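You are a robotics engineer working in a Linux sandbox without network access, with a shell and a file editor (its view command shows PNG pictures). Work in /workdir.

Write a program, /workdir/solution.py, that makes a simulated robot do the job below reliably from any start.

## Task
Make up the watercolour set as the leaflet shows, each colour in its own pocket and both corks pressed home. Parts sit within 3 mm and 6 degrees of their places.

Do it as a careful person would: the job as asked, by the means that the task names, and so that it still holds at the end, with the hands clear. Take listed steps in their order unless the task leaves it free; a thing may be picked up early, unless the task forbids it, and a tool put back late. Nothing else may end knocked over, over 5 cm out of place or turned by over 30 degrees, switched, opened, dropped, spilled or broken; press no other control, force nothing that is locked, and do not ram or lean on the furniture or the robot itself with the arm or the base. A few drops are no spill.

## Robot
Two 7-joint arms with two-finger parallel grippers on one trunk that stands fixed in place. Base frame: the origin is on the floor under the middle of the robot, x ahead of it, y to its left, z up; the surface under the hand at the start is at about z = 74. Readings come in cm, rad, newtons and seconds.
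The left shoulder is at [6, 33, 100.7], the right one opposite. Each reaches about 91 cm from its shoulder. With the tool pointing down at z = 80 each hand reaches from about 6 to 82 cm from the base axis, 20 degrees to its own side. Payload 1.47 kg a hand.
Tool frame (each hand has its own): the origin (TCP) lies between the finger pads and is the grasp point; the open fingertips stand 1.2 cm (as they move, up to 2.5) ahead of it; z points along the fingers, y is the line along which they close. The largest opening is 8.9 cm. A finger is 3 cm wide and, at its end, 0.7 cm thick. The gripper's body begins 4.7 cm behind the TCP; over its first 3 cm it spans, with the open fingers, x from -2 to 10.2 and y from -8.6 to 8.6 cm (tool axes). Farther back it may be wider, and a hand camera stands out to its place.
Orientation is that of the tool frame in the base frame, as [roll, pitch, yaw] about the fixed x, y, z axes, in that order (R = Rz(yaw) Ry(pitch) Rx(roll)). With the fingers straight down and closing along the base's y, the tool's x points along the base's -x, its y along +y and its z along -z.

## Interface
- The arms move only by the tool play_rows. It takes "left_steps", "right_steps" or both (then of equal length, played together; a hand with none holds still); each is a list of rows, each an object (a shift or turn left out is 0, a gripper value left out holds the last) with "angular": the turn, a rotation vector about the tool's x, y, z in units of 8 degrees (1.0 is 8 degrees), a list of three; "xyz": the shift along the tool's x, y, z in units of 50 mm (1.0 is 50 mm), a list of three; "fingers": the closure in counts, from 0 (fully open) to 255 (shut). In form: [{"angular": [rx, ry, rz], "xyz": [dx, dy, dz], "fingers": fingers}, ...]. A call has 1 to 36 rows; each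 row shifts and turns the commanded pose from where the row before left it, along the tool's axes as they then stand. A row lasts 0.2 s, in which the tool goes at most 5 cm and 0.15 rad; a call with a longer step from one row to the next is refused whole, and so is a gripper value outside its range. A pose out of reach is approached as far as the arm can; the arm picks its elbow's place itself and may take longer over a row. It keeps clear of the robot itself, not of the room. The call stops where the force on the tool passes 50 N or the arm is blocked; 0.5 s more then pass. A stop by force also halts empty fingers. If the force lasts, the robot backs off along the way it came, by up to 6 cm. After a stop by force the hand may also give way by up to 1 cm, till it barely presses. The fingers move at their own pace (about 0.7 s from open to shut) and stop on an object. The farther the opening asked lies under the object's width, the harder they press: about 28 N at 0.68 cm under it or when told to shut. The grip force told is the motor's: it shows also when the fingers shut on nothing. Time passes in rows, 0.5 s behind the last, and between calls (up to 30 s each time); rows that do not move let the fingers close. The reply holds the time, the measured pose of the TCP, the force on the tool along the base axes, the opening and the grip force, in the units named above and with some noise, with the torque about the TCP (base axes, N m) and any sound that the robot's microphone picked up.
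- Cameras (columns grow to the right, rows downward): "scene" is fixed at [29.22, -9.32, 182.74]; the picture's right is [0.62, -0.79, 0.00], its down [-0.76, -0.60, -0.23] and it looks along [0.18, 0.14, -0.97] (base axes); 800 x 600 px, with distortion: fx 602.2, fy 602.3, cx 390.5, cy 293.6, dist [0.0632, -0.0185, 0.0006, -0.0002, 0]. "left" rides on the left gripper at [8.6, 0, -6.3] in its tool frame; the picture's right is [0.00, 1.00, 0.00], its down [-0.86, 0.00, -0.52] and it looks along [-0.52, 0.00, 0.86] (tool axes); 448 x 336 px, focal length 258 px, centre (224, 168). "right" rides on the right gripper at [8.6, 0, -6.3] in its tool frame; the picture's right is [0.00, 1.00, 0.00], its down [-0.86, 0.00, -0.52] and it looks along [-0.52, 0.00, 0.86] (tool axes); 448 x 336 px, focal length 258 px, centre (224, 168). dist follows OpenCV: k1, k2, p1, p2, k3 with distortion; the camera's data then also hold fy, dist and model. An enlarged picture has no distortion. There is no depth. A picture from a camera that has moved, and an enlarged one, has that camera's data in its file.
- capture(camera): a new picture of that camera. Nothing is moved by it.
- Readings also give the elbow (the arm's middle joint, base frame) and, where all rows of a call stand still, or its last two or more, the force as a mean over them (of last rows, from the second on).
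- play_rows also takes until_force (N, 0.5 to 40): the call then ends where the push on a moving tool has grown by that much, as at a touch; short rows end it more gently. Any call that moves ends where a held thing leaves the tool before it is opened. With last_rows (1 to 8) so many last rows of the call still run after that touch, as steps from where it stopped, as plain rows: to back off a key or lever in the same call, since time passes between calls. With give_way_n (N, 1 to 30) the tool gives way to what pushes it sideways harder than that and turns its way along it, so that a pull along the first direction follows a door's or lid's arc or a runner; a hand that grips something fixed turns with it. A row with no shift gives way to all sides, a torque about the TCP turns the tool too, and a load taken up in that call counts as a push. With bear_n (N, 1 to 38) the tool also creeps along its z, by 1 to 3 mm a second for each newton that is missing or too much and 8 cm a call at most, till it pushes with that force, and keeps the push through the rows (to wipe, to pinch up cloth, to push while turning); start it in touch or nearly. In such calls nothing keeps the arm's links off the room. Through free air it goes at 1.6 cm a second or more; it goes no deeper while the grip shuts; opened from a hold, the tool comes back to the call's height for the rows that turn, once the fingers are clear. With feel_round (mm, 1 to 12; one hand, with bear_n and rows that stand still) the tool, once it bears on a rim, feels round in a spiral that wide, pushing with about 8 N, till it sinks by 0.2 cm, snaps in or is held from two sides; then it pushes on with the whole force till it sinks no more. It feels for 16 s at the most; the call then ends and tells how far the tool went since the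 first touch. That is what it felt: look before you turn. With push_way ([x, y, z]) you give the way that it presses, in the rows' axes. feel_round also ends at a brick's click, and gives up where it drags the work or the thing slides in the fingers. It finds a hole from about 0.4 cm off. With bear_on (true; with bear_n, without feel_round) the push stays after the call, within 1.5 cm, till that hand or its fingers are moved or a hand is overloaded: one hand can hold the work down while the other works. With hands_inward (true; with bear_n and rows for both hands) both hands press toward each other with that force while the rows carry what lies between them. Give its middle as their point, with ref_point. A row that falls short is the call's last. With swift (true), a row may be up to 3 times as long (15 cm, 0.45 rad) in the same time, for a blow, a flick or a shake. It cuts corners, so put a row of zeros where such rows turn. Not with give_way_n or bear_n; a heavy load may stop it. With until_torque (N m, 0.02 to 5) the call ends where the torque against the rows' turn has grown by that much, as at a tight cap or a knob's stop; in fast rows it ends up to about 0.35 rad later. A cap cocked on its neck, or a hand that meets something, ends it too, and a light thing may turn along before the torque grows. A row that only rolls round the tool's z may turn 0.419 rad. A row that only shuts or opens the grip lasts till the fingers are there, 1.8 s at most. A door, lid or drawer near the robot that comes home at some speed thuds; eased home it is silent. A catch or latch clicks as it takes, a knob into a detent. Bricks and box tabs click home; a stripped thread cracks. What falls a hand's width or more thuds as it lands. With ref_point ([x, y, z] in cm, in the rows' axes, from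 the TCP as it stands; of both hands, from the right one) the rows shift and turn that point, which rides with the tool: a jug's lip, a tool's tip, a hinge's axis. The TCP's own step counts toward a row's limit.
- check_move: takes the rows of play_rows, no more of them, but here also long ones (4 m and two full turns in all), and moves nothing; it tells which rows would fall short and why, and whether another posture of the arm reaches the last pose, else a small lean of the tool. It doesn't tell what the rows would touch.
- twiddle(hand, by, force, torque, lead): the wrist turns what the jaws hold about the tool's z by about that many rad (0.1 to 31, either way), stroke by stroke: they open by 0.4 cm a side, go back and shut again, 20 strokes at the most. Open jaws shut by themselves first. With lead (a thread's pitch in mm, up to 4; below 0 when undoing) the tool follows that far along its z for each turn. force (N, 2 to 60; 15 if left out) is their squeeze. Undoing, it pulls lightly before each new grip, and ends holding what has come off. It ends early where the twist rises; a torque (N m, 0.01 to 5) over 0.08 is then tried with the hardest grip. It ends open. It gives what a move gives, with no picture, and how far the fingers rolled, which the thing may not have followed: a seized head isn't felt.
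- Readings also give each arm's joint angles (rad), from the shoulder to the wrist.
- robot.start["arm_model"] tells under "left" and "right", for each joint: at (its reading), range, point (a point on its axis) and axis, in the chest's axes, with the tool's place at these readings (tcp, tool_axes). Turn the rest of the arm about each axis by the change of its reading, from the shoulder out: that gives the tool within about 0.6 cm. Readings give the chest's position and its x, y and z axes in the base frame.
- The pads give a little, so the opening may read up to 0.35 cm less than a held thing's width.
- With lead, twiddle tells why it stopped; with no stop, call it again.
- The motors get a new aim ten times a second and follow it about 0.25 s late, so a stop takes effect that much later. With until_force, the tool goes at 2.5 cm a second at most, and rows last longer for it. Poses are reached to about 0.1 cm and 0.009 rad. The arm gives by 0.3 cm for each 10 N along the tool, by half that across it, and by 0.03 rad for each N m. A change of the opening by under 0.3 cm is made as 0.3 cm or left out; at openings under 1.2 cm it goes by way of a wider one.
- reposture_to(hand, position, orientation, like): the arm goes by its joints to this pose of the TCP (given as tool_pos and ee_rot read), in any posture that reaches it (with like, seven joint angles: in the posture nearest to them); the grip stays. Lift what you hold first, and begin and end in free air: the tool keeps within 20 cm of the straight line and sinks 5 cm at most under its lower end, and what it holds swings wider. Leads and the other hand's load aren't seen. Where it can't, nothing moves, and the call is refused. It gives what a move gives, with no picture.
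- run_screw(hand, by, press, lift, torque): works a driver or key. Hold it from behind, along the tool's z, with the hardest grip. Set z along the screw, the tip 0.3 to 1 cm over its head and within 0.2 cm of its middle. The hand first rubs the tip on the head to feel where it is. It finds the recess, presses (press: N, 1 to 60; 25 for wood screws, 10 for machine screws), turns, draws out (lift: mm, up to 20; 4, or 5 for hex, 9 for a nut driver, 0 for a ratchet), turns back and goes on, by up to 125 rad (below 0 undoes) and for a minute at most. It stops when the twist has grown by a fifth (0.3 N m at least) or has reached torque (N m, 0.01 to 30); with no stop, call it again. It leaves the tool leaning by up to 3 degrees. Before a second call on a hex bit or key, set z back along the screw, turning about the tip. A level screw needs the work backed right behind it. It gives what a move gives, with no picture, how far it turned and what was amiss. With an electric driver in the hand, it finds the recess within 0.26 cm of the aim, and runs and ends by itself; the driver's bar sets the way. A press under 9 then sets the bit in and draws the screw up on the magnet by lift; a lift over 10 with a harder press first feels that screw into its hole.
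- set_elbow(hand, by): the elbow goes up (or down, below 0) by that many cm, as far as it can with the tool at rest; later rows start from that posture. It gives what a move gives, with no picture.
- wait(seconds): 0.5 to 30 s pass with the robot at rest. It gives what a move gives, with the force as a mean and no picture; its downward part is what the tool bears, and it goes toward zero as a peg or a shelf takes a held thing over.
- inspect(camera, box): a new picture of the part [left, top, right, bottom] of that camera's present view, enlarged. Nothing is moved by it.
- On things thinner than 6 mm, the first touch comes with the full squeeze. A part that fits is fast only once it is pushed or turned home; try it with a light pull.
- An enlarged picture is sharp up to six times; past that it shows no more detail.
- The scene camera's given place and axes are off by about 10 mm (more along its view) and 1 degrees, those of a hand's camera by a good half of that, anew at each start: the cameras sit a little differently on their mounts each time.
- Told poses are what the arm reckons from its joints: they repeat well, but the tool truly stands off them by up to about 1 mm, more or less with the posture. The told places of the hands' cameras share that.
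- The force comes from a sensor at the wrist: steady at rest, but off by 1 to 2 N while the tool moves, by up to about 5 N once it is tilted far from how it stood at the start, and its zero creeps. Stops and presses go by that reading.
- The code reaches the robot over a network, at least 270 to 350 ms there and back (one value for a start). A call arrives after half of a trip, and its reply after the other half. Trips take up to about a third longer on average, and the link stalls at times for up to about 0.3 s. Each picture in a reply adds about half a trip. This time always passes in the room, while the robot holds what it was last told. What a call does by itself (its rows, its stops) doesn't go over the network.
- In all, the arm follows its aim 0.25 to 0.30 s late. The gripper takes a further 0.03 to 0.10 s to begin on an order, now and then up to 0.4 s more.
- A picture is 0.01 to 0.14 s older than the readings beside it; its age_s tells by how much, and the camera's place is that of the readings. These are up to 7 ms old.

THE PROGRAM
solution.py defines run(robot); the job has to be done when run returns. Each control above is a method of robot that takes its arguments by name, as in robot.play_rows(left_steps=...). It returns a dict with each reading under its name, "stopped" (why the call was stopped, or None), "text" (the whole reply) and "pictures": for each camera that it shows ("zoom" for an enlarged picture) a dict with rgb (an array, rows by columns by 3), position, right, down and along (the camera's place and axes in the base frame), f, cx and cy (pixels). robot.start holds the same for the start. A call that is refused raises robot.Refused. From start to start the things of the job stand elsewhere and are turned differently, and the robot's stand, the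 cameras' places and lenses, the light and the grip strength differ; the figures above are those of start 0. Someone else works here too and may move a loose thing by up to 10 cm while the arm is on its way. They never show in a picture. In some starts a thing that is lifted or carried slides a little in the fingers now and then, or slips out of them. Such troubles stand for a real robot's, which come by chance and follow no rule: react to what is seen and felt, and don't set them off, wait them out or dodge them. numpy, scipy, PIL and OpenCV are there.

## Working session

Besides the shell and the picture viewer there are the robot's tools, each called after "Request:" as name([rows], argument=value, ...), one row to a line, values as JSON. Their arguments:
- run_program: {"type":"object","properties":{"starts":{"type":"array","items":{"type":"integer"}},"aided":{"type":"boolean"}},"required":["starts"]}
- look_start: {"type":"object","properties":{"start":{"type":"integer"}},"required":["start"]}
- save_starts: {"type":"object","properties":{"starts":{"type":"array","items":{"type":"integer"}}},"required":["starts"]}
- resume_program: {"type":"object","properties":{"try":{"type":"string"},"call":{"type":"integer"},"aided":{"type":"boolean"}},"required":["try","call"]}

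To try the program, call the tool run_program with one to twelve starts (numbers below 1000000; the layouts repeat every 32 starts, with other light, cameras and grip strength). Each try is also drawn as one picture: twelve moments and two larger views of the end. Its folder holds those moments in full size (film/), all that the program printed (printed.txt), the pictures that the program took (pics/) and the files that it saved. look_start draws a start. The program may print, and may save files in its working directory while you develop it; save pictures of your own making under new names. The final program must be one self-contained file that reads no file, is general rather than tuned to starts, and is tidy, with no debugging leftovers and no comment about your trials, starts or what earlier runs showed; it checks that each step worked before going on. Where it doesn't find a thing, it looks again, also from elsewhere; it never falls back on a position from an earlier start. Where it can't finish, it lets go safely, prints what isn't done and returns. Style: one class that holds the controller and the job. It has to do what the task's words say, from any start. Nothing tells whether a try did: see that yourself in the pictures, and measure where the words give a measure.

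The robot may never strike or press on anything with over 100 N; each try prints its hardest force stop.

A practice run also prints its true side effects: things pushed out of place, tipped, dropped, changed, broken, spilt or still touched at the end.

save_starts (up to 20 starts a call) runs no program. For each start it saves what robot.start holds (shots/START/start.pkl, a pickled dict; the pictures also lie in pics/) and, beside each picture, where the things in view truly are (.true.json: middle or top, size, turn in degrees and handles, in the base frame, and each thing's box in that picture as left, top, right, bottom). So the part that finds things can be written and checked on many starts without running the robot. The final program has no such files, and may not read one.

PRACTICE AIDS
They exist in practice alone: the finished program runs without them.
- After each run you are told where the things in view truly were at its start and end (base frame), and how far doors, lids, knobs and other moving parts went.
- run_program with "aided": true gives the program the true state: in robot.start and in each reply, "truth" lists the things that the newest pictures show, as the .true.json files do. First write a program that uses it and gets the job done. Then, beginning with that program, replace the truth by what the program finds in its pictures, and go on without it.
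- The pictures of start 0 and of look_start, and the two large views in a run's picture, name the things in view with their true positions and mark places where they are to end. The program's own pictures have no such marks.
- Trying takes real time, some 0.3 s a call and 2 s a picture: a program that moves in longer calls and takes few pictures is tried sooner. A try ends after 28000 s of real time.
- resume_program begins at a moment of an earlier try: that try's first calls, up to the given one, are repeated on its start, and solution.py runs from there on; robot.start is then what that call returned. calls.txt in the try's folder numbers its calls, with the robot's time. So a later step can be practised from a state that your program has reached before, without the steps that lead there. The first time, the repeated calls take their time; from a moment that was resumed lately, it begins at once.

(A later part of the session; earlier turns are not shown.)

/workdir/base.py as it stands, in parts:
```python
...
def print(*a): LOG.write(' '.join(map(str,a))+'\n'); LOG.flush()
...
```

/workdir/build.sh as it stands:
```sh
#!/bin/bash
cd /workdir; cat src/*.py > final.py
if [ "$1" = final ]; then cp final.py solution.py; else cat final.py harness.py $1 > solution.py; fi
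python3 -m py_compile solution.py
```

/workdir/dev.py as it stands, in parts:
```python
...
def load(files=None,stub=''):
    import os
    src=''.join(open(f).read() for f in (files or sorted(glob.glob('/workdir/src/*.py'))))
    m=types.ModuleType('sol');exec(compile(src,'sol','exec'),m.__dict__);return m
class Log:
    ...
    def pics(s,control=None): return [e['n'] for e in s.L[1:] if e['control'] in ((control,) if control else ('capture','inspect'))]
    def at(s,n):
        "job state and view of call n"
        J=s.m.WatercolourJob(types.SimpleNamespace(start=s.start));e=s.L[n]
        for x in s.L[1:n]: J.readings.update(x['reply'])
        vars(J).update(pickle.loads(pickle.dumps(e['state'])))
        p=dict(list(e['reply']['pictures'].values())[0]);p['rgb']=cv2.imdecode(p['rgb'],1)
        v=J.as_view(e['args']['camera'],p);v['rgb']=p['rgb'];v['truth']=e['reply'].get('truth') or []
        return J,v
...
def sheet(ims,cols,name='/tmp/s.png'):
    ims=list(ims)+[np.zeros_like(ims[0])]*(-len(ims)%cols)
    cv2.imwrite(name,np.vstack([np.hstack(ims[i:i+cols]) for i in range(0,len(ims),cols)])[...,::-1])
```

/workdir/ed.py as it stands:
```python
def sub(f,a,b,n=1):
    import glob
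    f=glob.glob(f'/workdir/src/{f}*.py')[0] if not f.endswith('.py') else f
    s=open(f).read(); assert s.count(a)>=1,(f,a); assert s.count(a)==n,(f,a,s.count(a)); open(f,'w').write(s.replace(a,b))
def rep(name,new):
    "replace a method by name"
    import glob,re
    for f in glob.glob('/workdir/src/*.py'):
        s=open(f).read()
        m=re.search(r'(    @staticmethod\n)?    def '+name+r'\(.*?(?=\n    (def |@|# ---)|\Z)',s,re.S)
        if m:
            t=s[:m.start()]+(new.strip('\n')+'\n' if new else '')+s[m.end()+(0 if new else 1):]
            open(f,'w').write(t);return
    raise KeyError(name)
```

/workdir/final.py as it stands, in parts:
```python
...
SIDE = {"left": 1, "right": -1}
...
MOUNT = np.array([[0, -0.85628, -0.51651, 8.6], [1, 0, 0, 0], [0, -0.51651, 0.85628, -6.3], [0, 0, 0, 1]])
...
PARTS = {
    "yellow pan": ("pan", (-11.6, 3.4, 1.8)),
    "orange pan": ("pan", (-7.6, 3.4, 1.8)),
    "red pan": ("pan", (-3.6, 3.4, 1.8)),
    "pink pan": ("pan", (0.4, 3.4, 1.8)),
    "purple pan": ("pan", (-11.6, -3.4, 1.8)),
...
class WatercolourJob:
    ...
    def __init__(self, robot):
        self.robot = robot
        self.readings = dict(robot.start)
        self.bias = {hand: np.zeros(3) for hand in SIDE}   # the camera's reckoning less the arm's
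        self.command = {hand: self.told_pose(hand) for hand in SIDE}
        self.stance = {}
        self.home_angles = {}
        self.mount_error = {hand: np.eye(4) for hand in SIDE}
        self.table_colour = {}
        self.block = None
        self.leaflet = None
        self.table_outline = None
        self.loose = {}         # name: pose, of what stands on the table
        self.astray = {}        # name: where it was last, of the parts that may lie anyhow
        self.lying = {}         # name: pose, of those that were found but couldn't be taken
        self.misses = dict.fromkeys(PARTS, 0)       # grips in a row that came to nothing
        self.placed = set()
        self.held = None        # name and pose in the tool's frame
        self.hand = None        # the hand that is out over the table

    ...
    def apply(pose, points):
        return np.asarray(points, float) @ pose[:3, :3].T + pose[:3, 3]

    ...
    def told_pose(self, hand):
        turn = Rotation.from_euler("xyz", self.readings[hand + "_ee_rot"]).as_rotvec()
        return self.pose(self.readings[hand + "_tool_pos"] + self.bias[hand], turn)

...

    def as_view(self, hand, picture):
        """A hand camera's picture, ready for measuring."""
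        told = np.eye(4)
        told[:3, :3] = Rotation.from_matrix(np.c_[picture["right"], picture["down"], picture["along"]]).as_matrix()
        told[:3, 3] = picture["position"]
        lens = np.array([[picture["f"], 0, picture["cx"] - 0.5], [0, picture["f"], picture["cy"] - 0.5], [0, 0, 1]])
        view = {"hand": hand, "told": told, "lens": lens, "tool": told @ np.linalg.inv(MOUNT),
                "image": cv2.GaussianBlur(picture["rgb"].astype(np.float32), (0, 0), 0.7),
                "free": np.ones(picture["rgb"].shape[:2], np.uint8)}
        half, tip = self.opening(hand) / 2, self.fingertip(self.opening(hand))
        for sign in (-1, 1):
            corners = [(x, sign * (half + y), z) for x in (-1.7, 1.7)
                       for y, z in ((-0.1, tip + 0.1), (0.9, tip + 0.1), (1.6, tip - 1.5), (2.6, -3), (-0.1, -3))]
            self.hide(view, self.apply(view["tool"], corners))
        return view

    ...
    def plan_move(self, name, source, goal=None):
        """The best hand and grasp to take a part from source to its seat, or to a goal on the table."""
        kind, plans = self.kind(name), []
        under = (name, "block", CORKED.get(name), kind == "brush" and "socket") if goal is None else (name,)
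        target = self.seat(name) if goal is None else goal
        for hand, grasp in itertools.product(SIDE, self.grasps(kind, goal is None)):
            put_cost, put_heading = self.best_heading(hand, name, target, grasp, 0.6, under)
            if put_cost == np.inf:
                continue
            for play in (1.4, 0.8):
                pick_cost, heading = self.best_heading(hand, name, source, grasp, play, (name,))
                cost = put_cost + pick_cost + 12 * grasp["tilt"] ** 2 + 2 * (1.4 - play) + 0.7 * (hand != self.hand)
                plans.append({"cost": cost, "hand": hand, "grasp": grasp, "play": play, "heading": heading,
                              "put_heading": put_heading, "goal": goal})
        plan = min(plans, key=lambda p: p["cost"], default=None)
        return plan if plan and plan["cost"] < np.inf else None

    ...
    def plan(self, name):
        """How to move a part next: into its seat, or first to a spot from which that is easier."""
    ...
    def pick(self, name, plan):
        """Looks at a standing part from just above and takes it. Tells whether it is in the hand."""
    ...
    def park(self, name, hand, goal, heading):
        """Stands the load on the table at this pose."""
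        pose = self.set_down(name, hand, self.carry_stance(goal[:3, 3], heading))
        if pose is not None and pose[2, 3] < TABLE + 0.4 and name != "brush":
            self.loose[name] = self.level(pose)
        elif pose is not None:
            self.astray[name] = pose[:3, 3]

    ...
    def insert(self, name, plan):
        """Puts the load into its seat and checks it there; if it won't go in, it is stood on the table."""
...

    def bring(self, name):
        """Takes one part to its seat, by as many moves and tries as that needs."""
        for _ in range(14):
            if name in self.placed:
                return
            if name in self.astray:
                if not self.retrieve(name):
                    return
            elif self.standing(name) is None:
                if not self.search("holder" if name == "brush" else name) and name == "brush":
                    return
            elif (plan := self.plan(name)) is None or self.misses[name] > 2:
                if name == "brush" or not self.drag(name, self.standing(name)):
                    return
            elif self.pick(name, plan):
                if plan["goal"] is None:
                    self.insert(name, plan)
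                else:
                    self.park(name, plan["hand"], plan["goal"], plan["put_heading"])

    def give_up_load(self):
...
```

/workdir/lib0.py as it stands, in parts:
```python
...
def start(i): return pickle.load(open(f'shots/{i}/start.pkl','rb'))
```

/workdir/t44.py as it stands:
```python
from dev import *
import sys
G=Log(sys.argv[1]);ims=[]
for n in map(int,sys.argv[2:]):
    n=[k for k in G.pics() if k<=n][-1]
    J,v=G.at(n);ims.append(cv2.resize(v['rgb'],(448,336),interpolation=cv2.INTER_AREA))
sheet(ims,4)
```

```bash
cd /workdir && cat > t53.py <<'E'
from dev import *
from scipy.spatial.transform import Rotation as R
import sys
m=load()
def rel(p,r,h):
    T=np.eye(4);T[:3,:3]=R.from_euler('xyz',r[h+'_ee_rot']).as_matrix();T[:3,3]=r[h+'_tool_pos']
    C=np.eye(4);C[:3,:3]=np.c_[p['right'],p['down'],p['along']];C[:3,3]=p['position']
    M=np.linalg.inv(m.MOUNT)@np.linalg.inv(T)@C
    return np.r_[M[:3,3],R.from_matrix(M[:3,:3]).as_rotvec()*100]
if __name__=='__main__':
  seen=set()
  for f in sorted(glob.glob('runs/*/log.pkl'))[::-1]:
    run=f.split('/')[1];k=int(run.split('start')[1])
    if k in seen or int(run[:3])<13: continue
    seen.add(k);G=Log(run,m);r=dict(G.start);D={'left':[],'right':[]};me=None
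    for e in G.L[1:]:
        r.update(e['reply'])
        if e['control']=='capture':
            h=e['args']['camera'];D[h].append(rel(e['reply']['pictures'][h],r,h));me=e['state']['mount_error']
    print(k,' | '.join('%s %s sd%s err%s'%(rel(G.start['pictures'][h],G.start,h)[:3],np.mean(D[h],0)[:3],np.std(D[h],0)[:3].max().round(2),me[h][:3,3].round(1)) for h in D))
    del G
  A=[]
  for k in range(32):
    s=pickle.load(open(f'shots/{k}/start.pkl','rb'));A+=[rel(s['pictures'][h],s,h) for h in ('left','right')]
  print(np.abs(A).max(0),np.std(A,0))
E
python3 t53.py
```

```text
95 [-0.07 -0.13 -0.02] [ 0.08 -0.01  0.05] sd0.08 err[-0.8 -0.4  0.2] | [-0.01  0.04  0.01] [-0.   -0.01 -0.05] sd0.03 err[ 0.3  0.3 -1.4]
93 [-0.09 -0.12  0.02] [ 0.06 -0.03  0.05] sd0.08 err[ 0.1 -0.   0.4] | [ 0.01  0.03 -0.04] [ 0.   -0.03 -0.03] sd0.04 err[-0.2  0.  -0.7]
91 [0.01 0.07 0.12] [-0.1  -0.08  0.05] sd0.07 err[-0.2  0.1 -0.1] | [ 0.02  0.   -0.05] [ 0.    0.02 -0.03] sd0.04 err[-0.1 -0.3 -0.8]
85 [-0.11  0.01  0.05] [ 0.04 -0.07  0.04] sd0.07 err[-0.1  0.1  1. ] | [ 0.05  0.01 -0.04] [-0.03 -0.01 -0.04] sd0.04 err[ 0.2 -0.1  0.5]
82 [-0.09  0.02  0.12] [ 0.01 -0.11  0.03] sd0.1 err[-0.3 -0.  -1.1] | [ 0.04  0.01 -0.05] [-0.02 -0.   -0.03] sd0.04 err[ 0.1 -0.   0.2]
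81 [-0.02  0.07  0.16] [-0.04 -0.11  0.05] sd0.11 err[ 0.1 -0.   0.9] | [ 0.03 -0.03 -0.05] [-0.03  0.02 -0.04] sd0.04 err[-0.2  0.5 -1.2]
75 [-0.04  0.05  0.1 ] [-0.03 -0.07  0.03] sd0.08 err[-0.4 -0.5 -0.1] | [ 0.01 -0.01 -0.04] [-0.01  0.01 -0.05] sd0.04 err[-0.2  0.1  1.5]
73 [0.07 0.01 0.05] [-0.07 -0.05  0.04] sd0.06 err[ 0.1 -0.4  0. ] | [ 0.01 -0.02 -0.04] [-0.    0.01 -0.03] sd0.03 err[ 0.6  0.1 -0.6]
72 [-0.03 -0.14  1.32] [0.02 0.   1.39] sd0.08 err[ 0.2  0.1 -2.4] | [ 0.02  0.   -0.02] [ 0.   -0.01 -0.05] sd0.05 err[ 0.3 -0.1  0.3]
69 [ 0.05 -0.12 -0.03] [0.03 0.04 0.06] sd0.09 err[-0.2 -0.5 -0.1] | [-0.02  0.03 -0.04] [ 0.01 -0.01 -0.04] sd0.04 err[-0.2 -0.   0.3]
68 [-0.08 -0.01  0.08] [ 0.05 -0.06  0.02] sd0.05 err[-0.4  0.6  0.3] | [ 0.04 -0.01 -0.01] [-0.02 -0.   -0.04] sd0.04 err[-0.3  0.3 -0.3]
65 [-0.04  0.06  0.09] [-0.01 -0.1   0.02] sd0.08 err[ 0.7  0.3 -1.2] | [ 0.02 -0.02 -0.06] [-0.01  0.01 -0.03] sd0.05 err[ 0.4  0.  -0.5]
26 [-0.11 -0.14  0.01] [ 0.08 -0.03  0.06] sd0.08 err[-0.3 -0.1  0.1] | [-0.01  0.03 -0.05] [-0.   -0.01 -0.04] sd0.06 err[ 0.2 -0.2 -0.3]
19 [ 0.13 -0.06  0.04] [-0.08 -0.    0.07] sd0.09 err[ 0.4  0.3 -0.5] | [-0.04  0.01 -0.06] [ 0.03  0.01 -0.03] sd0.06 err[ 0.1  0.  -0.2]
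15 [-0.1  -0.04 -0.  ] [ 0.05 -0.05  0.03] sd0.07 err[0.4 0.3 0.5] | [ 0.01  0.03 -0.03] [-0.01 -0.01 -0.03] sd0.05 err[-0.2 -0.1 -0.5]
14 [-0.05  0.02  0.07] [ 0.02 -0.09  0.01] sd0.08 err[0.4 0.5 0.9] | [ 0.04 -0.01 -0.05] [-0.01  0.   -0.04] sd0.03 err[ 0.   0.5 -0.1]
56 [-0.06 -0.12 -0.01] [0.02 0.03 0.06] sd0.06 err[1.2 0.1 1. ] | [ 0.01  0.03 -0.03] [ 0.01 -0.03 -0.03] sd0.04 err[ 0.2 -0.4 -0.5]
55 [-0.12 -0.09 -0.02] [ 0.06 -0.02  0.04] sd0.05 err[-0.5  0.4  0.3] | [ 0.01 -0.04 -0.01] [ 0.   -0.06 -0.03] sd0.04 err[-0.2  0.8  0.3]
54 [-0.13 -0.06  0.01] [ 0.06 -0.1   0.05] sd0.07 err[-0.4 -0.1  0.2] | [ 0.04  0.02 -0.03] [-0.02 -0.01 -0.04] sd0.04 err[-0.  -0.1  0.1]
52 [ 0.1  -0.03  0.03] [-0.05 -0.    0.06] sd0.06 err[-0.5  0.1  0.4] | [-0.04 -0.01 -0.04] [ 0.01  0.   -0.02] sd0.03 err[ 0.2  0.2 -0.2]
51 [0.01 0.07 0.1 ] [-0.02 -0.12  0.01] sd0.08 err[ 0.  -0.   0.4] | [ 0.03 -0.02 -0.06] [-0.01  0.02 -0.03] sd0.04 err[0.1 0.7 0.8]
48 [0.07 0.05 0.04] [-0.05 -0.04  0.06] sd0.07 err[ 0.1 -0.5 -1. ] | [-0.01 -0.05 -0.04] [ 0.01  0.01 -0.02] sd0.06 err[ 0.3 -0.6 -0.1]
47 [ 0.   -0.18 -0.02] [0.04 0.02 0.07] sd0.09 err[-0.   0.1 -0.5] | [-0.03  0.01 -0.02] [ 0.02 -0.02 -0.04] sd0.04 err[-0.3  0.1 -0.4]
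46 [0.07 0.06 0.11] [-0.07 -0.11  0.03] sd0.07 err[-0.2 -0.  -0.4] | [-0.01  0.02 -0.05] [ 0.    0.02 -0.03] sd0.04 err[-0.6  0.5  0.5]
7 [-0.05  0.03  0.11] [-0.03 -0.16  0.04] sd0.09 err[0.4 0.8 0.6] | [ 0.02 -0.03 -0.06] [-0.01  0.01 -0.04] sd0.03 err[ 0.5 -0.1  0.6]
6 [-0.12 -0.06  0.05] [ 0.07 -0.08  0.04] sd0.07 err[ 0.3 -0.3 -0.7] | [ 0.02  0.01 -0.04] [-0.02 -0.01 -0.05] sd0.04 err[0.1 0.4 0.2]
13 [-0.04 -0.16 -0.03] [0.04 0.01 0.07] sd0.09 err[-0.1 -0.1 -1.2] | [ 0.02  0.04 -0.01] [ 0.02 -0.01 -0.04] sd0.03 err[ 0.  -0.6  1. ]
12 [-0.04 -0.13 -0.03] [0.04 0.01 0.05] sd0.07 err[ 0.   0.3 -0.3] | [-0.02  0.02 -0.03] [ 0.01 -0.01 -0.03] sd0.04 err[-0.7  0.3  0.2]
10 [-0.11 -0.09  0.  ] [ 0.07 -0.05  0.04] sd0.09 err[-0.4  0.  -0.6] | [ 0.02  0.02 -0.05] [-0.   -0.01 -0.04] sd0.04 err[-0.3 -0.5  0.6]
30 [0.01 0.05 0.13] [-0.04 -0.1   0.05] sd0.1 err[-0.1  0.1  0.7] | [ 0.05 -0.02 -0.04] [-0.02  0.01 -0.03] sd0.06 err[-0.5 -0.2  0.1]
3 [0.05 0.04 0.07] [-0.04 -0.06  0.03] sd0.07 err[ 0.3 -0.4  0.4] | [ 0.02 -0.04 -0.05] [-0.01  0.   -0.02] sd0.04 err[ 0.4 -0.3 -0.9]
28 [-0.12 -0.15  0.1 ] [ 0.   -0.3   0.03] sd0.1 err[-0.2  1.   0.1] | [ 0.04 -0.01 -0.04] [-0.02  0.01 -0.04] sd0.03 err[-0.5 -0.4 -0.2]
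25 [0.01 0.06 0.11] [-0.03 -0.11  0.05] sd0.1 err[ 0.4 -0.7  0.3] | [ 0.04 -0.03 -0.04] [-0.01  0.01 -0.03] sd0.05 err[0.2 0.2 1.5]
2 [-0.01 -0.09  0.  ] [-0.    0.06  0.06] sd0.05 err[-0.2 -0.4  0.1] | [-0.04  0.02 -0.05] [ 0.01 -0.   -0.04] sd0.05 err[-0.3 -0.5  0.7]
0 [ 0.06 -0.16 -0.01] [-0.02  0.06  0.07] sd0.1 err[-0.4  0.4 -0.9] | [-0.04 -0.   -0.04] [ 0.03 -0.01 -0.04] sd0.04 err[-0.  -0.5 -1. ]
[0.14 0.18 0.14 0.28 0.34 0.36] [0.06 0.06 0.06 0.12 0.12 0.13]
```

Request:
save_starts(starts=[1000,1001,1002,1003,1004,1005,1006,1007,1008,1009,1010,1011,1012,1013,1014,1015,1016,1017,1018,1019])

```text
shots/1000: start.pkl, pics/000_scene.true.json, pics/000_right.true.json, pics/000_left.true.json
shots/1001: start.pkl, pics/000_scene.true.json, pics/000_right.true.json, pics/000_left.true.json
shots/1002: start.pkl, pics/000_scene.true.json, pics/000_right.true.json, pics/000_left.true.json
shots/1003: start.pkl, pics/000_scene.true.json, pics/000_right.true.json, pics/000_left.true.json
shots/1004: start.pkl, pics/000_scene.true.json, pics/000_right.true.json, pics/000_left.true.json
shots/1005: start.pkl, pics/000_scene.true.json, pics/000_right.true.json, pics/000_left.true.json
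shots/1006: start.pkl, pics/000_scene.true.json, pics/000_right.true.json, pics/000_left.true.json
shots/1007: start.pkl, pics/000_scene.true.json, pics/000_right.true.json, pics/000_left.true.json
shots/1008: start.pkl, pics/000_scene.true.json, pics/000_right.true.json, pics/000_left.true.json
shots/1009: start.pkl, pics/000_scene.true.json, pics/000_right.true.json, pics/000_left.true.json
shots/1010: start.pkl, pics/000_scene.true.json, pics/000_right.true.json, pics/000_left.true.json
shots/1011: start.pkl, pics/000_scene.true.json, pics/000_right.true.json, pics/000_left.true.json
shots/1012: start.pkl, pics/000_scene.true.json, pics/000_right.true.json, pics/000_left.true.json
shots/1013: start.pkl, pics/000_scene.true.json, pics/000_right.true.json, pics/000_left.true.json
shots/1014: start.pkl, pics/000_scene.true.json, pics/000_right.true.json, pics/000_left.true.json
shots/1015: start.pkl, pics/000_scene.true.json, pics/000_right.true.json, pics/000_left.true.json
shots/1016: start.pkl, pics/000_scene.true.json, pics/000_right.true.json, pics/000_left.true.json
shots/1017: start.pkl, pics/000_scene.true.json, pics/000_right.true.json, pics/000_left.true.json
shots/1018: start.pkl, pics/000_scene.true.json, pics/000_right.true.json, pics/000_left.true.json
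shots/1019: start.pkl, pics/000_scene.true.json, pics/000_right.true.json, pics/000_left.true.json
```

Request:
save_starts(starts=[1020,1021,1022,1023,1024,1025,1026,1027,1028,1029,1030,1031,1032,1033,1034,1035,1036,1037,1038,1039])

```text
shots/1020: start.pkl, pics/000_scene.true.json, pics/000_right.true.json, pics/000_left.true.json
shots/1021: start.pkl, pics/000_scene.true.json, pics/000_right.true.json, pics/000_left.true.json
shots/1022: start.pkl, pics/000_scene.true.json, pics/000_right.true.json, pics/000_left.true.json
shots/1023: start.pkl, pics/000_scene.true.json, pics/000_right.true.json, pics/000_left.true.json
shots/1024: start.pkl, pics/000_scene.true.json, pics/000_right.true.json, pics/000_left.true.json
shots/1025: start.pkl, pics/000_scene.true.json, pics/000_right.true.json, pics/000_left.true.json
shots/1026: start.pkl, pics/000_scene.true.json, pics/000_right.true.json, pics/000_left.true.json
shots/1027: start.pkl, pics/000_scene.true.json, pics/000_right.true.json, pics/000_left.true.json
shots/1028: start.pkl, pics/000_scene.true.json, pics/000_right.true.json, pics/000_left.true.json
shots/1029: start.pkl, pics/000_scene.true.json, pics/000_right.true.json, pics/000_left.true.json
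shots/1030: start.pkl, pics/000_scene.true.json, pics/000_right.true.json, pics/000_left.true.json
shots/1031: start.pkl, pics/000_scene.true.json, pics/000_right.true.json, pics/000_left.true.json
shots/1032: start.pkl, pics/000_scene.true.json, pics/000_right.true.json, pics/000_left.true.json
shots/1033: start.pkl, pics/000_scene.true.json, pics/000_right.true.json, pics/000_left.true.json
shots/1034: start.pkl, pics/000_scene.true.json, pics/000_right.true.json, pics/000_left.true.json
shots/1035: start.pkl, pics/000_scene.true.json, pics/000_right.true.json, pics/000_left.true.json
shots/1036: start.pkl, pics/000_scene.true.json, pics/000_right.true.json, pics/000_left.true.json
shots/1037: start.pkl, pics/000_scene.true.json, pics/000_right.true.json, pics/000_left.true.json
shots/1038: start.pkl, pics/000_scene.true.json, pics/000_right.true.json, pics/000_left.true.json
shots/1039: start.pkl, pics/000_scene.true.json, pics/000_right.true.json, pics/000_left.true.json
```

Request:
save_starts(starts=[1040,1041,1042,1043,1044,1045,1046,1047,1048,1049,1050,1051,1052,1053,1054,1055,1056,1057,1058,1059])

```text
shots/1040: start.pkl, pics/000_scene.true.json, pics/000_right.true.json, pics/000_left.true.json
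shots/1041: start.pkl, pics/000_scene.true.json, pics/000_right.true.json, pics/000_left.true.json
shots/1042: start.pkl, pics/000_scene.true.json, pics/000_right.true.json, pics/000_left.true.json
shots/1043: start.pkl, pics/000_scene.true.json, pics/000_right.true.json, pics/000_left.true.json
shots/1044: start.pkl, pics/000_scene.true.json, pics/000_right.true.json, pics/000_left.true.json
shots/1045: start.pkl, pics/000_scene.true.json, pics/000_right.true.json, pics/000_left.true.json
shots/1046: start.pkl, pics/000_scene.true.json, pics/000_right.true.json, pics/000_left.true.json
shots/1047: start.pkl, pics/000_scene.true.json, pics/000_right.true.json, pics/000_left.true.json
shots/1048: start.pkl, pics/000_scene.true.json, pics/000_right.true.json, pics/000_left.true.json
shots/1049: start.pkl, pics/000_scene.true.json, pics/000_right.true.json, pics/000_left.true.json
shots/1050: start.pkl, pics/000_scene.true.json, pics/000_right.true.json, pics/000_left.true.json
shots/1051: start.pkl, pics/000_scene.true.json, pics/000_right.true.json, pics/000_left.true.json
shots/1052: start.pkl, pics/000_scene.true.json, pics/000_right.true.json, pics/000_left.true.json
shots/1053: start.pkl, pics/000_scene.true.json, pics/000_right.true.json, pics/000_left.true.json
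shots/1054: start.pkl, pics/000_scene.true.json, pics/000_right.true.json, pics/000_left.true.json
shots/1055: start.pkl, pics/000_scene.true.json, pics/000_right.true.json, pics/000_left.true.json
shots/1056: start.pkl, pics/000_scene.true.json, pics/000_right.true.json, pics/000_left.true.json
shots/1057: start.pkl, pics/000_scene.true.json, pics/000_right.true.json, pics/000_left.true.json
shots/1058: start.pkl, pics/000_scene.true.json, pics/000_right.true.json, pics/000_left.true.json
shots/1059: start.pkl, pics/000_scene.true.json, pics/000_right.true.json, pics/000_left.true.json
```

Request:
save_starts(starts=[1060,1061,1062,1063,1064,1065,1066,1067,1068,1069,1070,1071,1072,1073,1074,1075,1076,1077,1078,1079])

```text
shots/1060: start.pkl, pics/000_scene.true.json, pics/000_right.true.json, pics/000_left.true.json
shots/1061: start.pkl, pics/000_scene.true.json, pics/000_right.true.json, pics/000_left.true.json
shots/1062: start.pkl, pics/000_scene.true.json, pics/000_right.true.json, pics/000_left.true.json
shots/1063: start.pkl, pics/000_scene.true.json, pics/000_right.true.json, pics/000_left.true.json
shots/1064: start.pkl, pics/000_scene.true.json, pics/000_right.true.json, pics/000_left.true.json
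shots/1065: start.pkl, pics/000_scene.true.json, pics/000_right.true.json, pics/000_left.true.json
shots/1066: start.pkl, pics/000_scene.true.json, pics/000_right.true.json, pics/000_left.true.json
shots/1067: start.pkl, pics/000_scene.true.json, pics/000_right.true.json, pics/000_left.true.json
shots/1068: start.pkl, pics/000_scene.true.json, pics/000_right.true.json, pics/000_left.true.json
shots/1069: start.pkl, pics/000_scene.true.json, pics/000_right.true.json, pics/000_left.true.json
shots/1070: start.pkl, pics/000_scene.true.json, pics/000_right.true.json, pics/000_left.true.json
shots/1071: start.pkl, pics/000_scene.true.json, pics/000_right.true.json, pics/000_left.true.json
shots/1072: start.pkl, pics/000_scene.true.json, pics/000_right.true.json, pics/000_left.true.json
shots/1073: start.pkl, pics/000_scene.true.json, pics/000_right.true.json, pics/000_left.true.json
shots/1074: start.pkl, pics/000_scene.true.json, pics/000_right.true.json, pics/000_left.true.json
shots/1075: start.pkl, pics/000_scene.true.json, pics/000_right.true.json, pics/000_left.true.json
shots/1076: start.pkl, pics/000_scene.true.json, pics/000_right.true.json, pics/000_left.true.json
shots/1077: start.pkl, pics/000_scene.true.json, pics/000_right.true.json, pics/000_left.true.json
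shots/1078: start.pkl, pics/000_scene.true.json, pics/000_right.true.json, pics/000_left.true.json
shots/1079: start.pkl, pics/000_scene.true.json, pics/000_right.true.json, pics/000_left.true.json
```

Request:
save_starts(starts=[1080,1081,1082,1083,1084,1085,1086,1087,1088,1089,1090,1091,1092,1093,1094,1095,1096,1097,1098,1099])

```text
shots/1080: start.pkl, pics/000_scene.true.json, pics/000_right.true.json, pics/000_left.true.json
shots/1081: start.pkl, pics/000_scene.true.json, pics/000_right.true.json, pics/000_left.true.json
shots/1082: start.pkl, pics/000_scene.true.json, pics/000_right.true.json, pics/000_left.true.json
shots/1083: start.pkl, pics/000_scene.true.json, pics/000_right.true.json, pics/000_left.true.json
shots/1084: start.pkl, pics/000_scene.true.json, pics/000_right.true.json, pics/000_left.true.json
shots/1085: start.pkl, pics/000_scene.true.json, pics/000_right.true.json, pics/000_left.true.json
shots/1086: start.pkl, pics/000_scene.true.json, pics/000_right.true.json, pics/000_left.true.json
shots/1087: start.pkl, pics/000_scene.true.json, pics/000_right.true.json, pics/000_left.true.json
shots/1088: start.pkl, pics/000_scene.true.json, pics/000_right.true.json, pics/000_left.true.json
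shots/1089: start.pkl, pics/000_scene.true.json, pics/000_right.true.json, pics/000_left.true.json
shots/1090: start.pkl, pics/000_scene.true.json, pics/000_right.true.json, pics/000_left.true.json
shots/1091: start.pkl, pics/000_scene.true.json, pics/000_right.true.json, pics/000_left.true.json
shots/1092: start.pkl, pics/000_scene.true.json, pics/000_right.true.json, pics/000_left.true.json
shots/1093: start.pkl, pics/000_scene.true.json, pics/000_right.true.json, pics/000_left.true.json
shots/1094: start.pkl, pics/000_scene.true.json, pics/000_right.true.json, pics/000_left.true.json
shots/1095: start.pkl, pics/000_scene.true.json, pics/000_right.true.json, pics/000_left.true.json
shots/1096: start.pkl, pics/000_scene.true.json, pics/000_right.true.json, pics/000_left.true.json
shots/1097: start.pkl, pics/000_scene.true.json, pics/000_right.true.json, pics/000_left.true.json
shots/1098: start.pkl, pics/000_scene.true.json, pics/000_right.true.json, pics/000_left.true.json
shots/1099: start.pkl, pics/000_scene.true.json, pics/000_right.true.json, pics/000_left.true.json
```

```bash
cd /workdir && cat > t54.py <<'E'
from t53 import *
import os
rows=[];fs=set();col=[]
for k in sorted(map(int,os.listdir('shots'))):
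    s=pickle.load(open(f'shots/{k}/start.pkl','rb'))
    for h in ('left','right'):
        p=s['pictures'][h];d=rel(p,s,h);fs.add((p['f'],p['cx'],p['cy'],p['rgb'].shape,'dist' in p))
        if abs(d[:3]).max()>.17 or abs(d[3:]).max()>.45: print(k,h,d)
        else: rows.append(d)
        g=cv2.cvtColor(p['rgb'],cv2.COLOR_RGB2GRAY).astype(float)
        col.append((k,h,*np.median(p['rgb'].reshape(-1,3),0),(p['rgb'].max(2)>250).mean(),np.median(abs(cv2.Laplacian(g,-1)))))
print(len(rows),np.min(rows,0),np.max(rows,0),fs)
C=np.array([c[2:] for c in col]);C=np.c_[C,np.log(C[:,0]/C[:,2]),np.log(C[:,1]**2/C[:,0]/C[:,2])]
for j,n in ((1,'green'),(3,'clip'),(4,'grain'),(5,'r/b'),(6,'g')):
    o=np.argsort(C[:,j]);print(n,[(col[i][0],col[i][1][0],float(C[i,j].round(2))) for i in (*o[:4],*o[-5:])])
E
python3 t54.py
```

```text
9 left [ 0.03 -0.18  0.01 -0.06 -0.05 -0.31]
24 left [ 0.08 -0.18 -0.01  0.08  0.09 -0.09]
1008 right [-0.06  0.01  0.33 -0.13  0.    0.06]
1013 left [-0.02 -0.17 -0.04  0.01 -0.07  0.38]
1024 left [-0.03 -0.19 -0.02 -0.1   0.01  0.08]
1029 left [-0.02 -0.19 -0.02 -0.09  0.24 -0.18]
1072 left [ 0.08  0.    0.89 -0.14 -0.07 -0.02]
1074 right [ 0.01  0.01  0.17 -0.14  0.03 -0.29]
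1083 left [-0.11 -0.18  0.01 -0.08  0.06  0.07]
1091 left [-0.03 -0.17  0.    0.12  0.02 -0.14]
254 [-0.17 -0.17 -0.08 -0.35 -0.34 -0.36] [0.15 0.07 0.14 0.25 0.27 0.31] {(258.2, 224.0, 168.0, (336, 448, 3), False)}
green [(1032, 'r', 106.0), (1017, 'r', 107.0), (1036, 'r', 107.0), (30, 'l', 108.0), (1053, 'l', 179.0), (1090, 'r', 180.0), (1002, 'r', 185.0), (17, 'r', 198.0), (1080, 'l', 203.0)]
clip [(0, 'r', 0.0), (2, 'r', 0.0), (23, 'r', 0.0), (22, 'r', 0.0), (1090, 'r', 0.15), (1015, 'r', 0.16), (1002, 'r', 0.21), (17, 'r', 0.27), (1080, 'l', 0.43)]
grain [(18, 'r', 2.0), (1078, 'r', 2.0), (1078, 'l', 2.0), (1073, 'l', 2.0), (1000, 'r', 6.0), (28, 'l', 6.0), (0, 'l', 6.0), (1005, 'r', 7.0), (1093, 'l', 7.0)]
r/b [(1091, 'l', 0.3), (1011, 'r', 0.3), (1001, 'l', 0.32), (1053, 'l', 0.34), (15, 'r', 0.58), (1091, 'r', 0.59), (1054, 'l', 0.62), (3, 'r', 0.63), (1045, 'r', 0.67)]
g [(1054, 'l', 0.02), (1078, 'l', 0.03), (1, 'l', 0.04), (1089, 'l', 0.04), (1059, 'l', 0.18), (1030, 'r', 0.18), (13, 'r', 0.19), (8, 'l', 0.19), (1023, 'l', 0.19)]
```

```bash
cd /workdir && grep -n "MOUNT\|view_stance(" src/*.py | cut -c1-190
```

```text
src/10_head.py:20:MOUNT = np.array([[0, -0.85628, -0.51651, 8.6], [1, 0, 0, 0], [0, -0.51651, 0.85628, -6.3], [0, 0, 0, 1]])
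src/40_motion.py:190:        local = self.apply(np.linalg.inv(self.told_pose(hand) @ MOUNT @ self.mount_error[hand]), at)
src/50_vision.py:10:        view = {"hand": hand, "told": told, "lens": lens, "tool": told @ np.linalg.inv(MOUNT),
src/60_find.py:114:    def view_stance(self, target, distance, heading, tilt):
src/60_find.py:116:        turn = self.tool_pose((0, 0, 0, heading, tilt)) @ MOUNT
src/60_find.py:195:            stance = self.view_stance((x, y * side, TABLE), distance, np.radians(heading) * side, np.radians(tilt))
src/80_job.py:34:            stances = np.array([self.view_stance(place, distance, self.outward(hand, place) + turn, tilt)
src/80_job.py:167:        sight = (inside - MOUNT)[:3, 3] * (1, 0, 1) / np.linalg.norm((inside - MOUNT)[:3, 3])
```

```bash
cd /workdir && python3 - <<'E'
from ed import *
sub('20','''        self.mount_error =''','''        self.told_offset = {hand: self.camera_offset(hand) for hand in SIDE}
        self.mount_error =''')
sub('20','''        self.placed = set()''','''        self.tries = dict.fromkeys(itertools.product(PARTS, SIDE), 0)
        self.placed = set()''')
sub('50','''    def as_view(self, hand, picture):''','''    def camera_offset(self, hand):
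        """How far the told place of the hand's camera lies off its mount, in its own axes, if that is over the noise."""
        offset = self.apply(np.linalg.inv(self.told_pose(hand) @ MOUNT), self.robot.start["pictures"][hand]["position"])
        return offset * (abs(offset) > (0.3, 0.3, 0.18))

    def as_view(self, hand, picture):''')
sub('50','''if that is over the noise."""''','''where over the noise."""''')
sub('50','told[:3, 3] = picture["position"]','told[:3, 3] = picture["position"] - told[:3, :3] @ self.told_offset[hand]')
sub('70','''                cost = put_cost + pick_cost + 12 * grasp["tilt"] ** 2 + 2 * (1.4 - play) + 0.7 * (hand != self.hand)
''','''                cost = put_cost + pick_cost + 12 * grasp["tilt"] ** 2 + 2 * (1.4 - play)
                cost += 0.7 * (hand != self.hand) + 0.8 * self.tries[name, hand] ** 2
''')
sub('80','''            elif self.pick(name, plan):
                if plan["goal"] is None:
                    self.insert(name, plan)
                else:
                    self.park(name, plan["hand"], plan["goal"], plan["put_heading"])
''','''            else:
                self.transfer(name, plan)
''')
sub('80','''    def bring(self, name):''','''    def transfer(self, name, plan):
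        """Takes a standing part to its seat or to the plan's goal. Each try counts against the hand in later plans."""
        self.tries[name, plan["hand"]] += 1
        if self.pick(name, plan):
            if plan["goal"] is None:
                self.insert(name, plan)
            else:
                self.park(name, plan["hand"], plan["goal"], plan["put_heading"])

    def bring(self, name):''')
E
./build.sh; awk 'length>120{print FILENAME": "FNR": "$0}' src/*.py
cat > sm.sh <<'E'
#!/bin/bash
for r in "$@"; do echo "== $r"; grep -E "FAILED|LOST|STOP|REFUSED|False|search|put_aside|unseat|bearing|Error| None T" runs/$r/out.txt | grep -v "brush None" | cut -c1-${W:-170} | head -${N:-14}; done
E
./sm.sh 021_start{69,73,75,82,85,91,93,95,65,68,81}; python3 - <<'E'
import sys;sys.argv=['']
from dev import *
G=Log('021_start68');ns=G.pics()[-4:];sheet([G.at(n)[1]['rgb'] for n in ns],4)
E
```

```text
== 021_start69
[61 142s]   search grey jar True
[175 354s]     bearing_point [ 0.07  0.15 -0.  ]
[180 362s]     bearing_point [-0.39 -0.38  0.  ]
[185 370s]     bearing_point [ 0.71  0.45 -0.  ]
[190 378s]     bearing_point [ 0.32 -0.27  0.  ]
[295 584s] is_seated black pan False
[295 584s] is_seated yellow pan False
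== 021_start73
[59 135s]   search grey jar True
[96 213s]     holding LOST 4.40
[97 214s]   take red pan False 4.40
[97 214s] pick red pan False 4.40 None
== 021_start75
[50 116s]     holding LOST 3.37
[51 117s]   take yellow pan False 3.37
[51 117s] pick yellow pan False 3.37 None
[191 409s]     bearing_point [ 1.68 -0.43  0.  ]
[196 417s]     bearing_point [ 1.86  0.49 -0.  ]
[201 426s]     bearing_point [ 1.57  0.21 -0.  ]
[214 448s]     STOP play_rows stopped in row 5 (right hand): the held thing left the tool; the commanded pose is now the measured one
[214 448s]   travel FAILED right [ 70.82 -18.23  83.22   0.75   0.  ] [59.65 -9.74 85.27  0.57  0.  ] (-0.39 0.79 1.04 1.67 -0.74 1.13 0.29)
[215 450s]   holding LOST 4.59
[215 450s] insert grey jar False 
[328 702s] is_seated yellow pan False
[328 702s] is_seated purple pan False
== 021_start82
== 021_start85
[137 307s]     holding LOST 4.40
[137 307s]   take blue pan False 4.40
[137 307s] pick blue pan False 4.40 None
[199 460s]     bearing_point [ 1.69 -0.46  0.  ]
[218 494s]     bearing_point [ 2.12 -0.26  0.  ]
[232 520s]   locate_load False [0.   0.   4.01] (1.00 0.00 0.00) <72.85 -22.38 79.00 y53.8 t0.2> 
[234 522s]   locate_load False [0.   0.   4.01] (1.00 0.00 0.00) <72.86 -22.40 79.04 y53.7 t0.2> 
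[236 525s]   locate_load False [0.   0.   4.01] (1.00 0.00 0.00) <72.86 -22.40 79.04 y53.7 t0.2> 
[240 535s]   put_aside grey jar
[240 535s] insert grey jar False 
[332 713s] is_seated yellow pan False
== 021_start91
[46 109s]   search orange pan True
[171 346s]     bearing_point [ 1.72 -1.53  0.  ]
== 021_start93
== 021_start95
[61 143s]   search dish True
== 021_start65
[78 170s]     holding LOST 4.40
[79 171s]   take red pan False 4.40
[79 171s] pick red pan False 4.40 None
[269 563s] is_seated blue pan False
== 021_start68
[61 136s]   search teal jar True
[301 620s] is_seated yellow pan False
[301 620s] is_seated purple pan False
[301 620s] is_seated blue pan False
== 021_start81
[61 139s]   search second cork True
[206 431s]     bearing_point [ 2.22  0.63 -0.  ]
```

View /tmp/s.png

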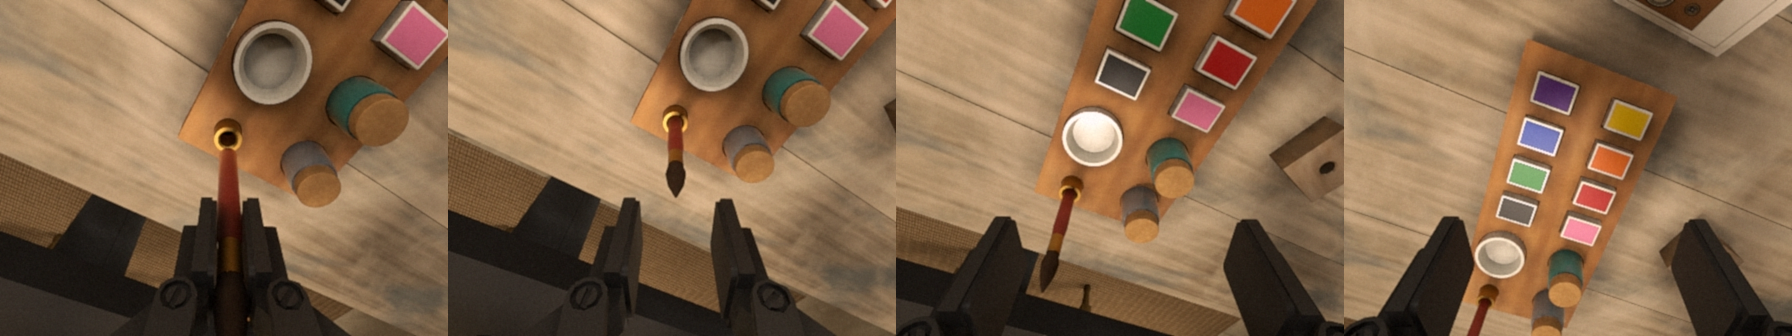

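```bash
cd /workdir && p(){ awk -v a=$2 -v b=$3 '{n=substr($1,2)+0} n>=a&&n<=b' runs/$1/out.txt | grep -v observe | cut -c1-175; }; p 021_start69 164 198; echo; p 021_start75 181 208; echo; p 021_start85 190 262; python3 t44.py 021_start85 232 234 197 216
```

```text
[168 342s]   take black pan True 3.59
[168 342s] pick black pan True 3.59 (black pan <0.00 0.00 3.38 y-180.0 t0.0>)
[170 345s]   locate_load True [-0.13  0.02  3.74] (-1.00 -0.00 0.01) <61.17 -7.17 78.76 y87.1 t0.7> 
[171 345s]   locate_block True <57.74 -7.60 74.00 y86.7 t0.2> 
[175 354s]     bearing_point [ 0.07  0.15 -0.  ]
[180 362s]     bearing_point [-0.39 -0.38  0.  ]
[185 370s]     bearing_point [ 0.71  0.45 -0.  ]
[190 378s]     bearing_point [ 0.32 -0.27  0.  ]
[193 384s]   lower_in black pan True -0.03
[196 387s]   locate_block True <57.72 -7.64 73.97 y86.6 t0.0> 
[196 387s] insert black pan True 
[196 387s] plan teal jar {cost:0.77 hand:right grasp:{turn:None tilt:0.00 height:1.60 ahead:0.00 width:3.80} play:1.40 heading:-0.23 put_heading:0.83 goal:None}

[184 396s]   take teal jar True 3.77
[184 396s] pick teal jar True 3.77 (teal jar <0.00 0.00 4.01 y0.0 t0.0>)
[186 400s]   locate_load True [-0.05 -0.03  4.03] (1.00 -0.00 0.00) <71.17 -12.41 78.89 y47.2 t0.4> 
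[187 400s]   locate_block True <68.05 -6.47 74.11 y-93.9 t0.0> 
[191 409s]     bearing_point [ 1.68 -0.43  0.  ]
[196 417s]     bearing_point [ 1.86  0.49 -0.  ]
[201 426s]     bearing_point [ 1.57  0.21 -0.  ]
[204 432s]   lower_in teal jar True 0.06
[207 435s]   locate_block True <68.02 -6.41 74.11 y-93.9 t0.0> 
[207 435s] insert teal jar True 
[207 435s] plan grey jar {cost:0.08 hand:right grasp:{turn:None tilt:0.00 height:1.60 ahead:0.00 width:3.80} play:1.40 heading:0.50 put_heading:0.75 goal:None}

[192 446s]   take black pan True 3.60
[192 446s] pick black pan True 3.60 (black pan <-0.67 0.00 3.57 y-0.0 t12.0>)
[194 451s]   locate_load True [-0.75 -0.03  3.54] (0.98 0.01 0.20) <65.50 -11.68 78.93 y92.4 t0.5> 
[195 451s]   locate_block True <68.73 -11.06 73.90 y-87.3 t0.1> 
[199 460s]     bearing_point [ 1.69 -0.46  0.  ]
[202 466s]   lower_in black pan True -0.04
[205 469s]   locate_block True <68.72 -11.01 73.94 y-87.3 t0.1> 
[205 469s] insert black pan True 
[205 469s] plan teal jar {cost:0.26 hand:right grasp:{turn:None tilt:0.00 height:1.60 ahead:0.00 width:3.80} play:1.40 heading:0.77 put_heading:-0.02 goal:None}
[211 481s]   take teal jar True 3.72
[211 481s] pick teal jar True 3.72 (teal jar <0.00 0.00 4.01 y0.0 t0.0>)
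[213 484s]   locate_load True [-0.12 -0.03  4.09] (1.00 -0.00 0.01) <72.52 -16.40 79.07 y-1.0 t0.2> 
[214 484s]   locate_block True <68.73 -11.03 73.95 y-87.2 t0.1> 
[218 494s]     bearing_point [ 2.12 -0.26  0.  ]
[221 500s]   lower_in teal jar True -0.08
[224 503s]   locate_block True <68.72 -11.02 73.92 y-87.2 t0.1> 
[224 503s] insert teal jar True 
[224 503s] plan grey jar {cost:0.19 hand:right grasp:{turn:None tilt:0.00 height:1.60 ahead:0.00 width:3.80} play:1.40 heading:-0.24 put_heading:0.94 goal:None}
[230 516s]   take grey jar True 3.52
[230 516s] pick grey jar True 3.52 (grey jar <0.00 0.00 4.01 y0.0 t0.0>)
[232 520s]   locate_load False [0.   0.   4.01] (1.00 0.00 0.00) <72.85 -22.38 79.00 y53.8 t0.2> 
[234 522s]   locate_load False [0.   0.   4.01] (1.00 0.00 0.00) <72.86 -22.40 79.04 y53.7 t0.2> 
[236 525s]   locate_load False [0.   0.   4.01] (1.00 0.00 0.00) <72.86 -22.40 79.04 y53.7 t0.2> 
[240 535s]     set_down grey jar <66.05 -31.95 76.21 y1.1 t0.3> 
[240 535s]   put_aside grey jar
[240 535s] insert grey jar False 
[250 556s]     fit_fallen grey jar 0.56 [ 66.02 -31.98  76.  ] [0. 0. 1.]
[250 556s]   examine grey jar [ 65.98 -32.02  76.  ] ([ 66.02 -31.98  76.  ] [0. 0. 1.]) 
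[250 556s] retrieve grey jar True 45.61
[250 556s] plan grey jar {cost:0.19 hand:right grasp:{turn:None tilt:0.00 height:1.60 ahead:0.00 width:3.80} play:1.40 heading:0.02 put_heading:0.94 goal:None}
[256 571s]   take grey jar True 3.80
[256 571s] pick grey jar True 3.80 (grey jar <0.00 0.00 4.01 y0.0 t0.0>)
[258 574s]   locate_load True [-0.12 -0.03  4.05] (1.00 -0.00 0.01) <72.78 -22.44 79.00 y53.7 t0.5> 
[259 574s]   locate_block True <68.70 -11.02 73.89 y-87.4 t0.2> 
[261 580s]   lower_in grey jar True 0.29
```

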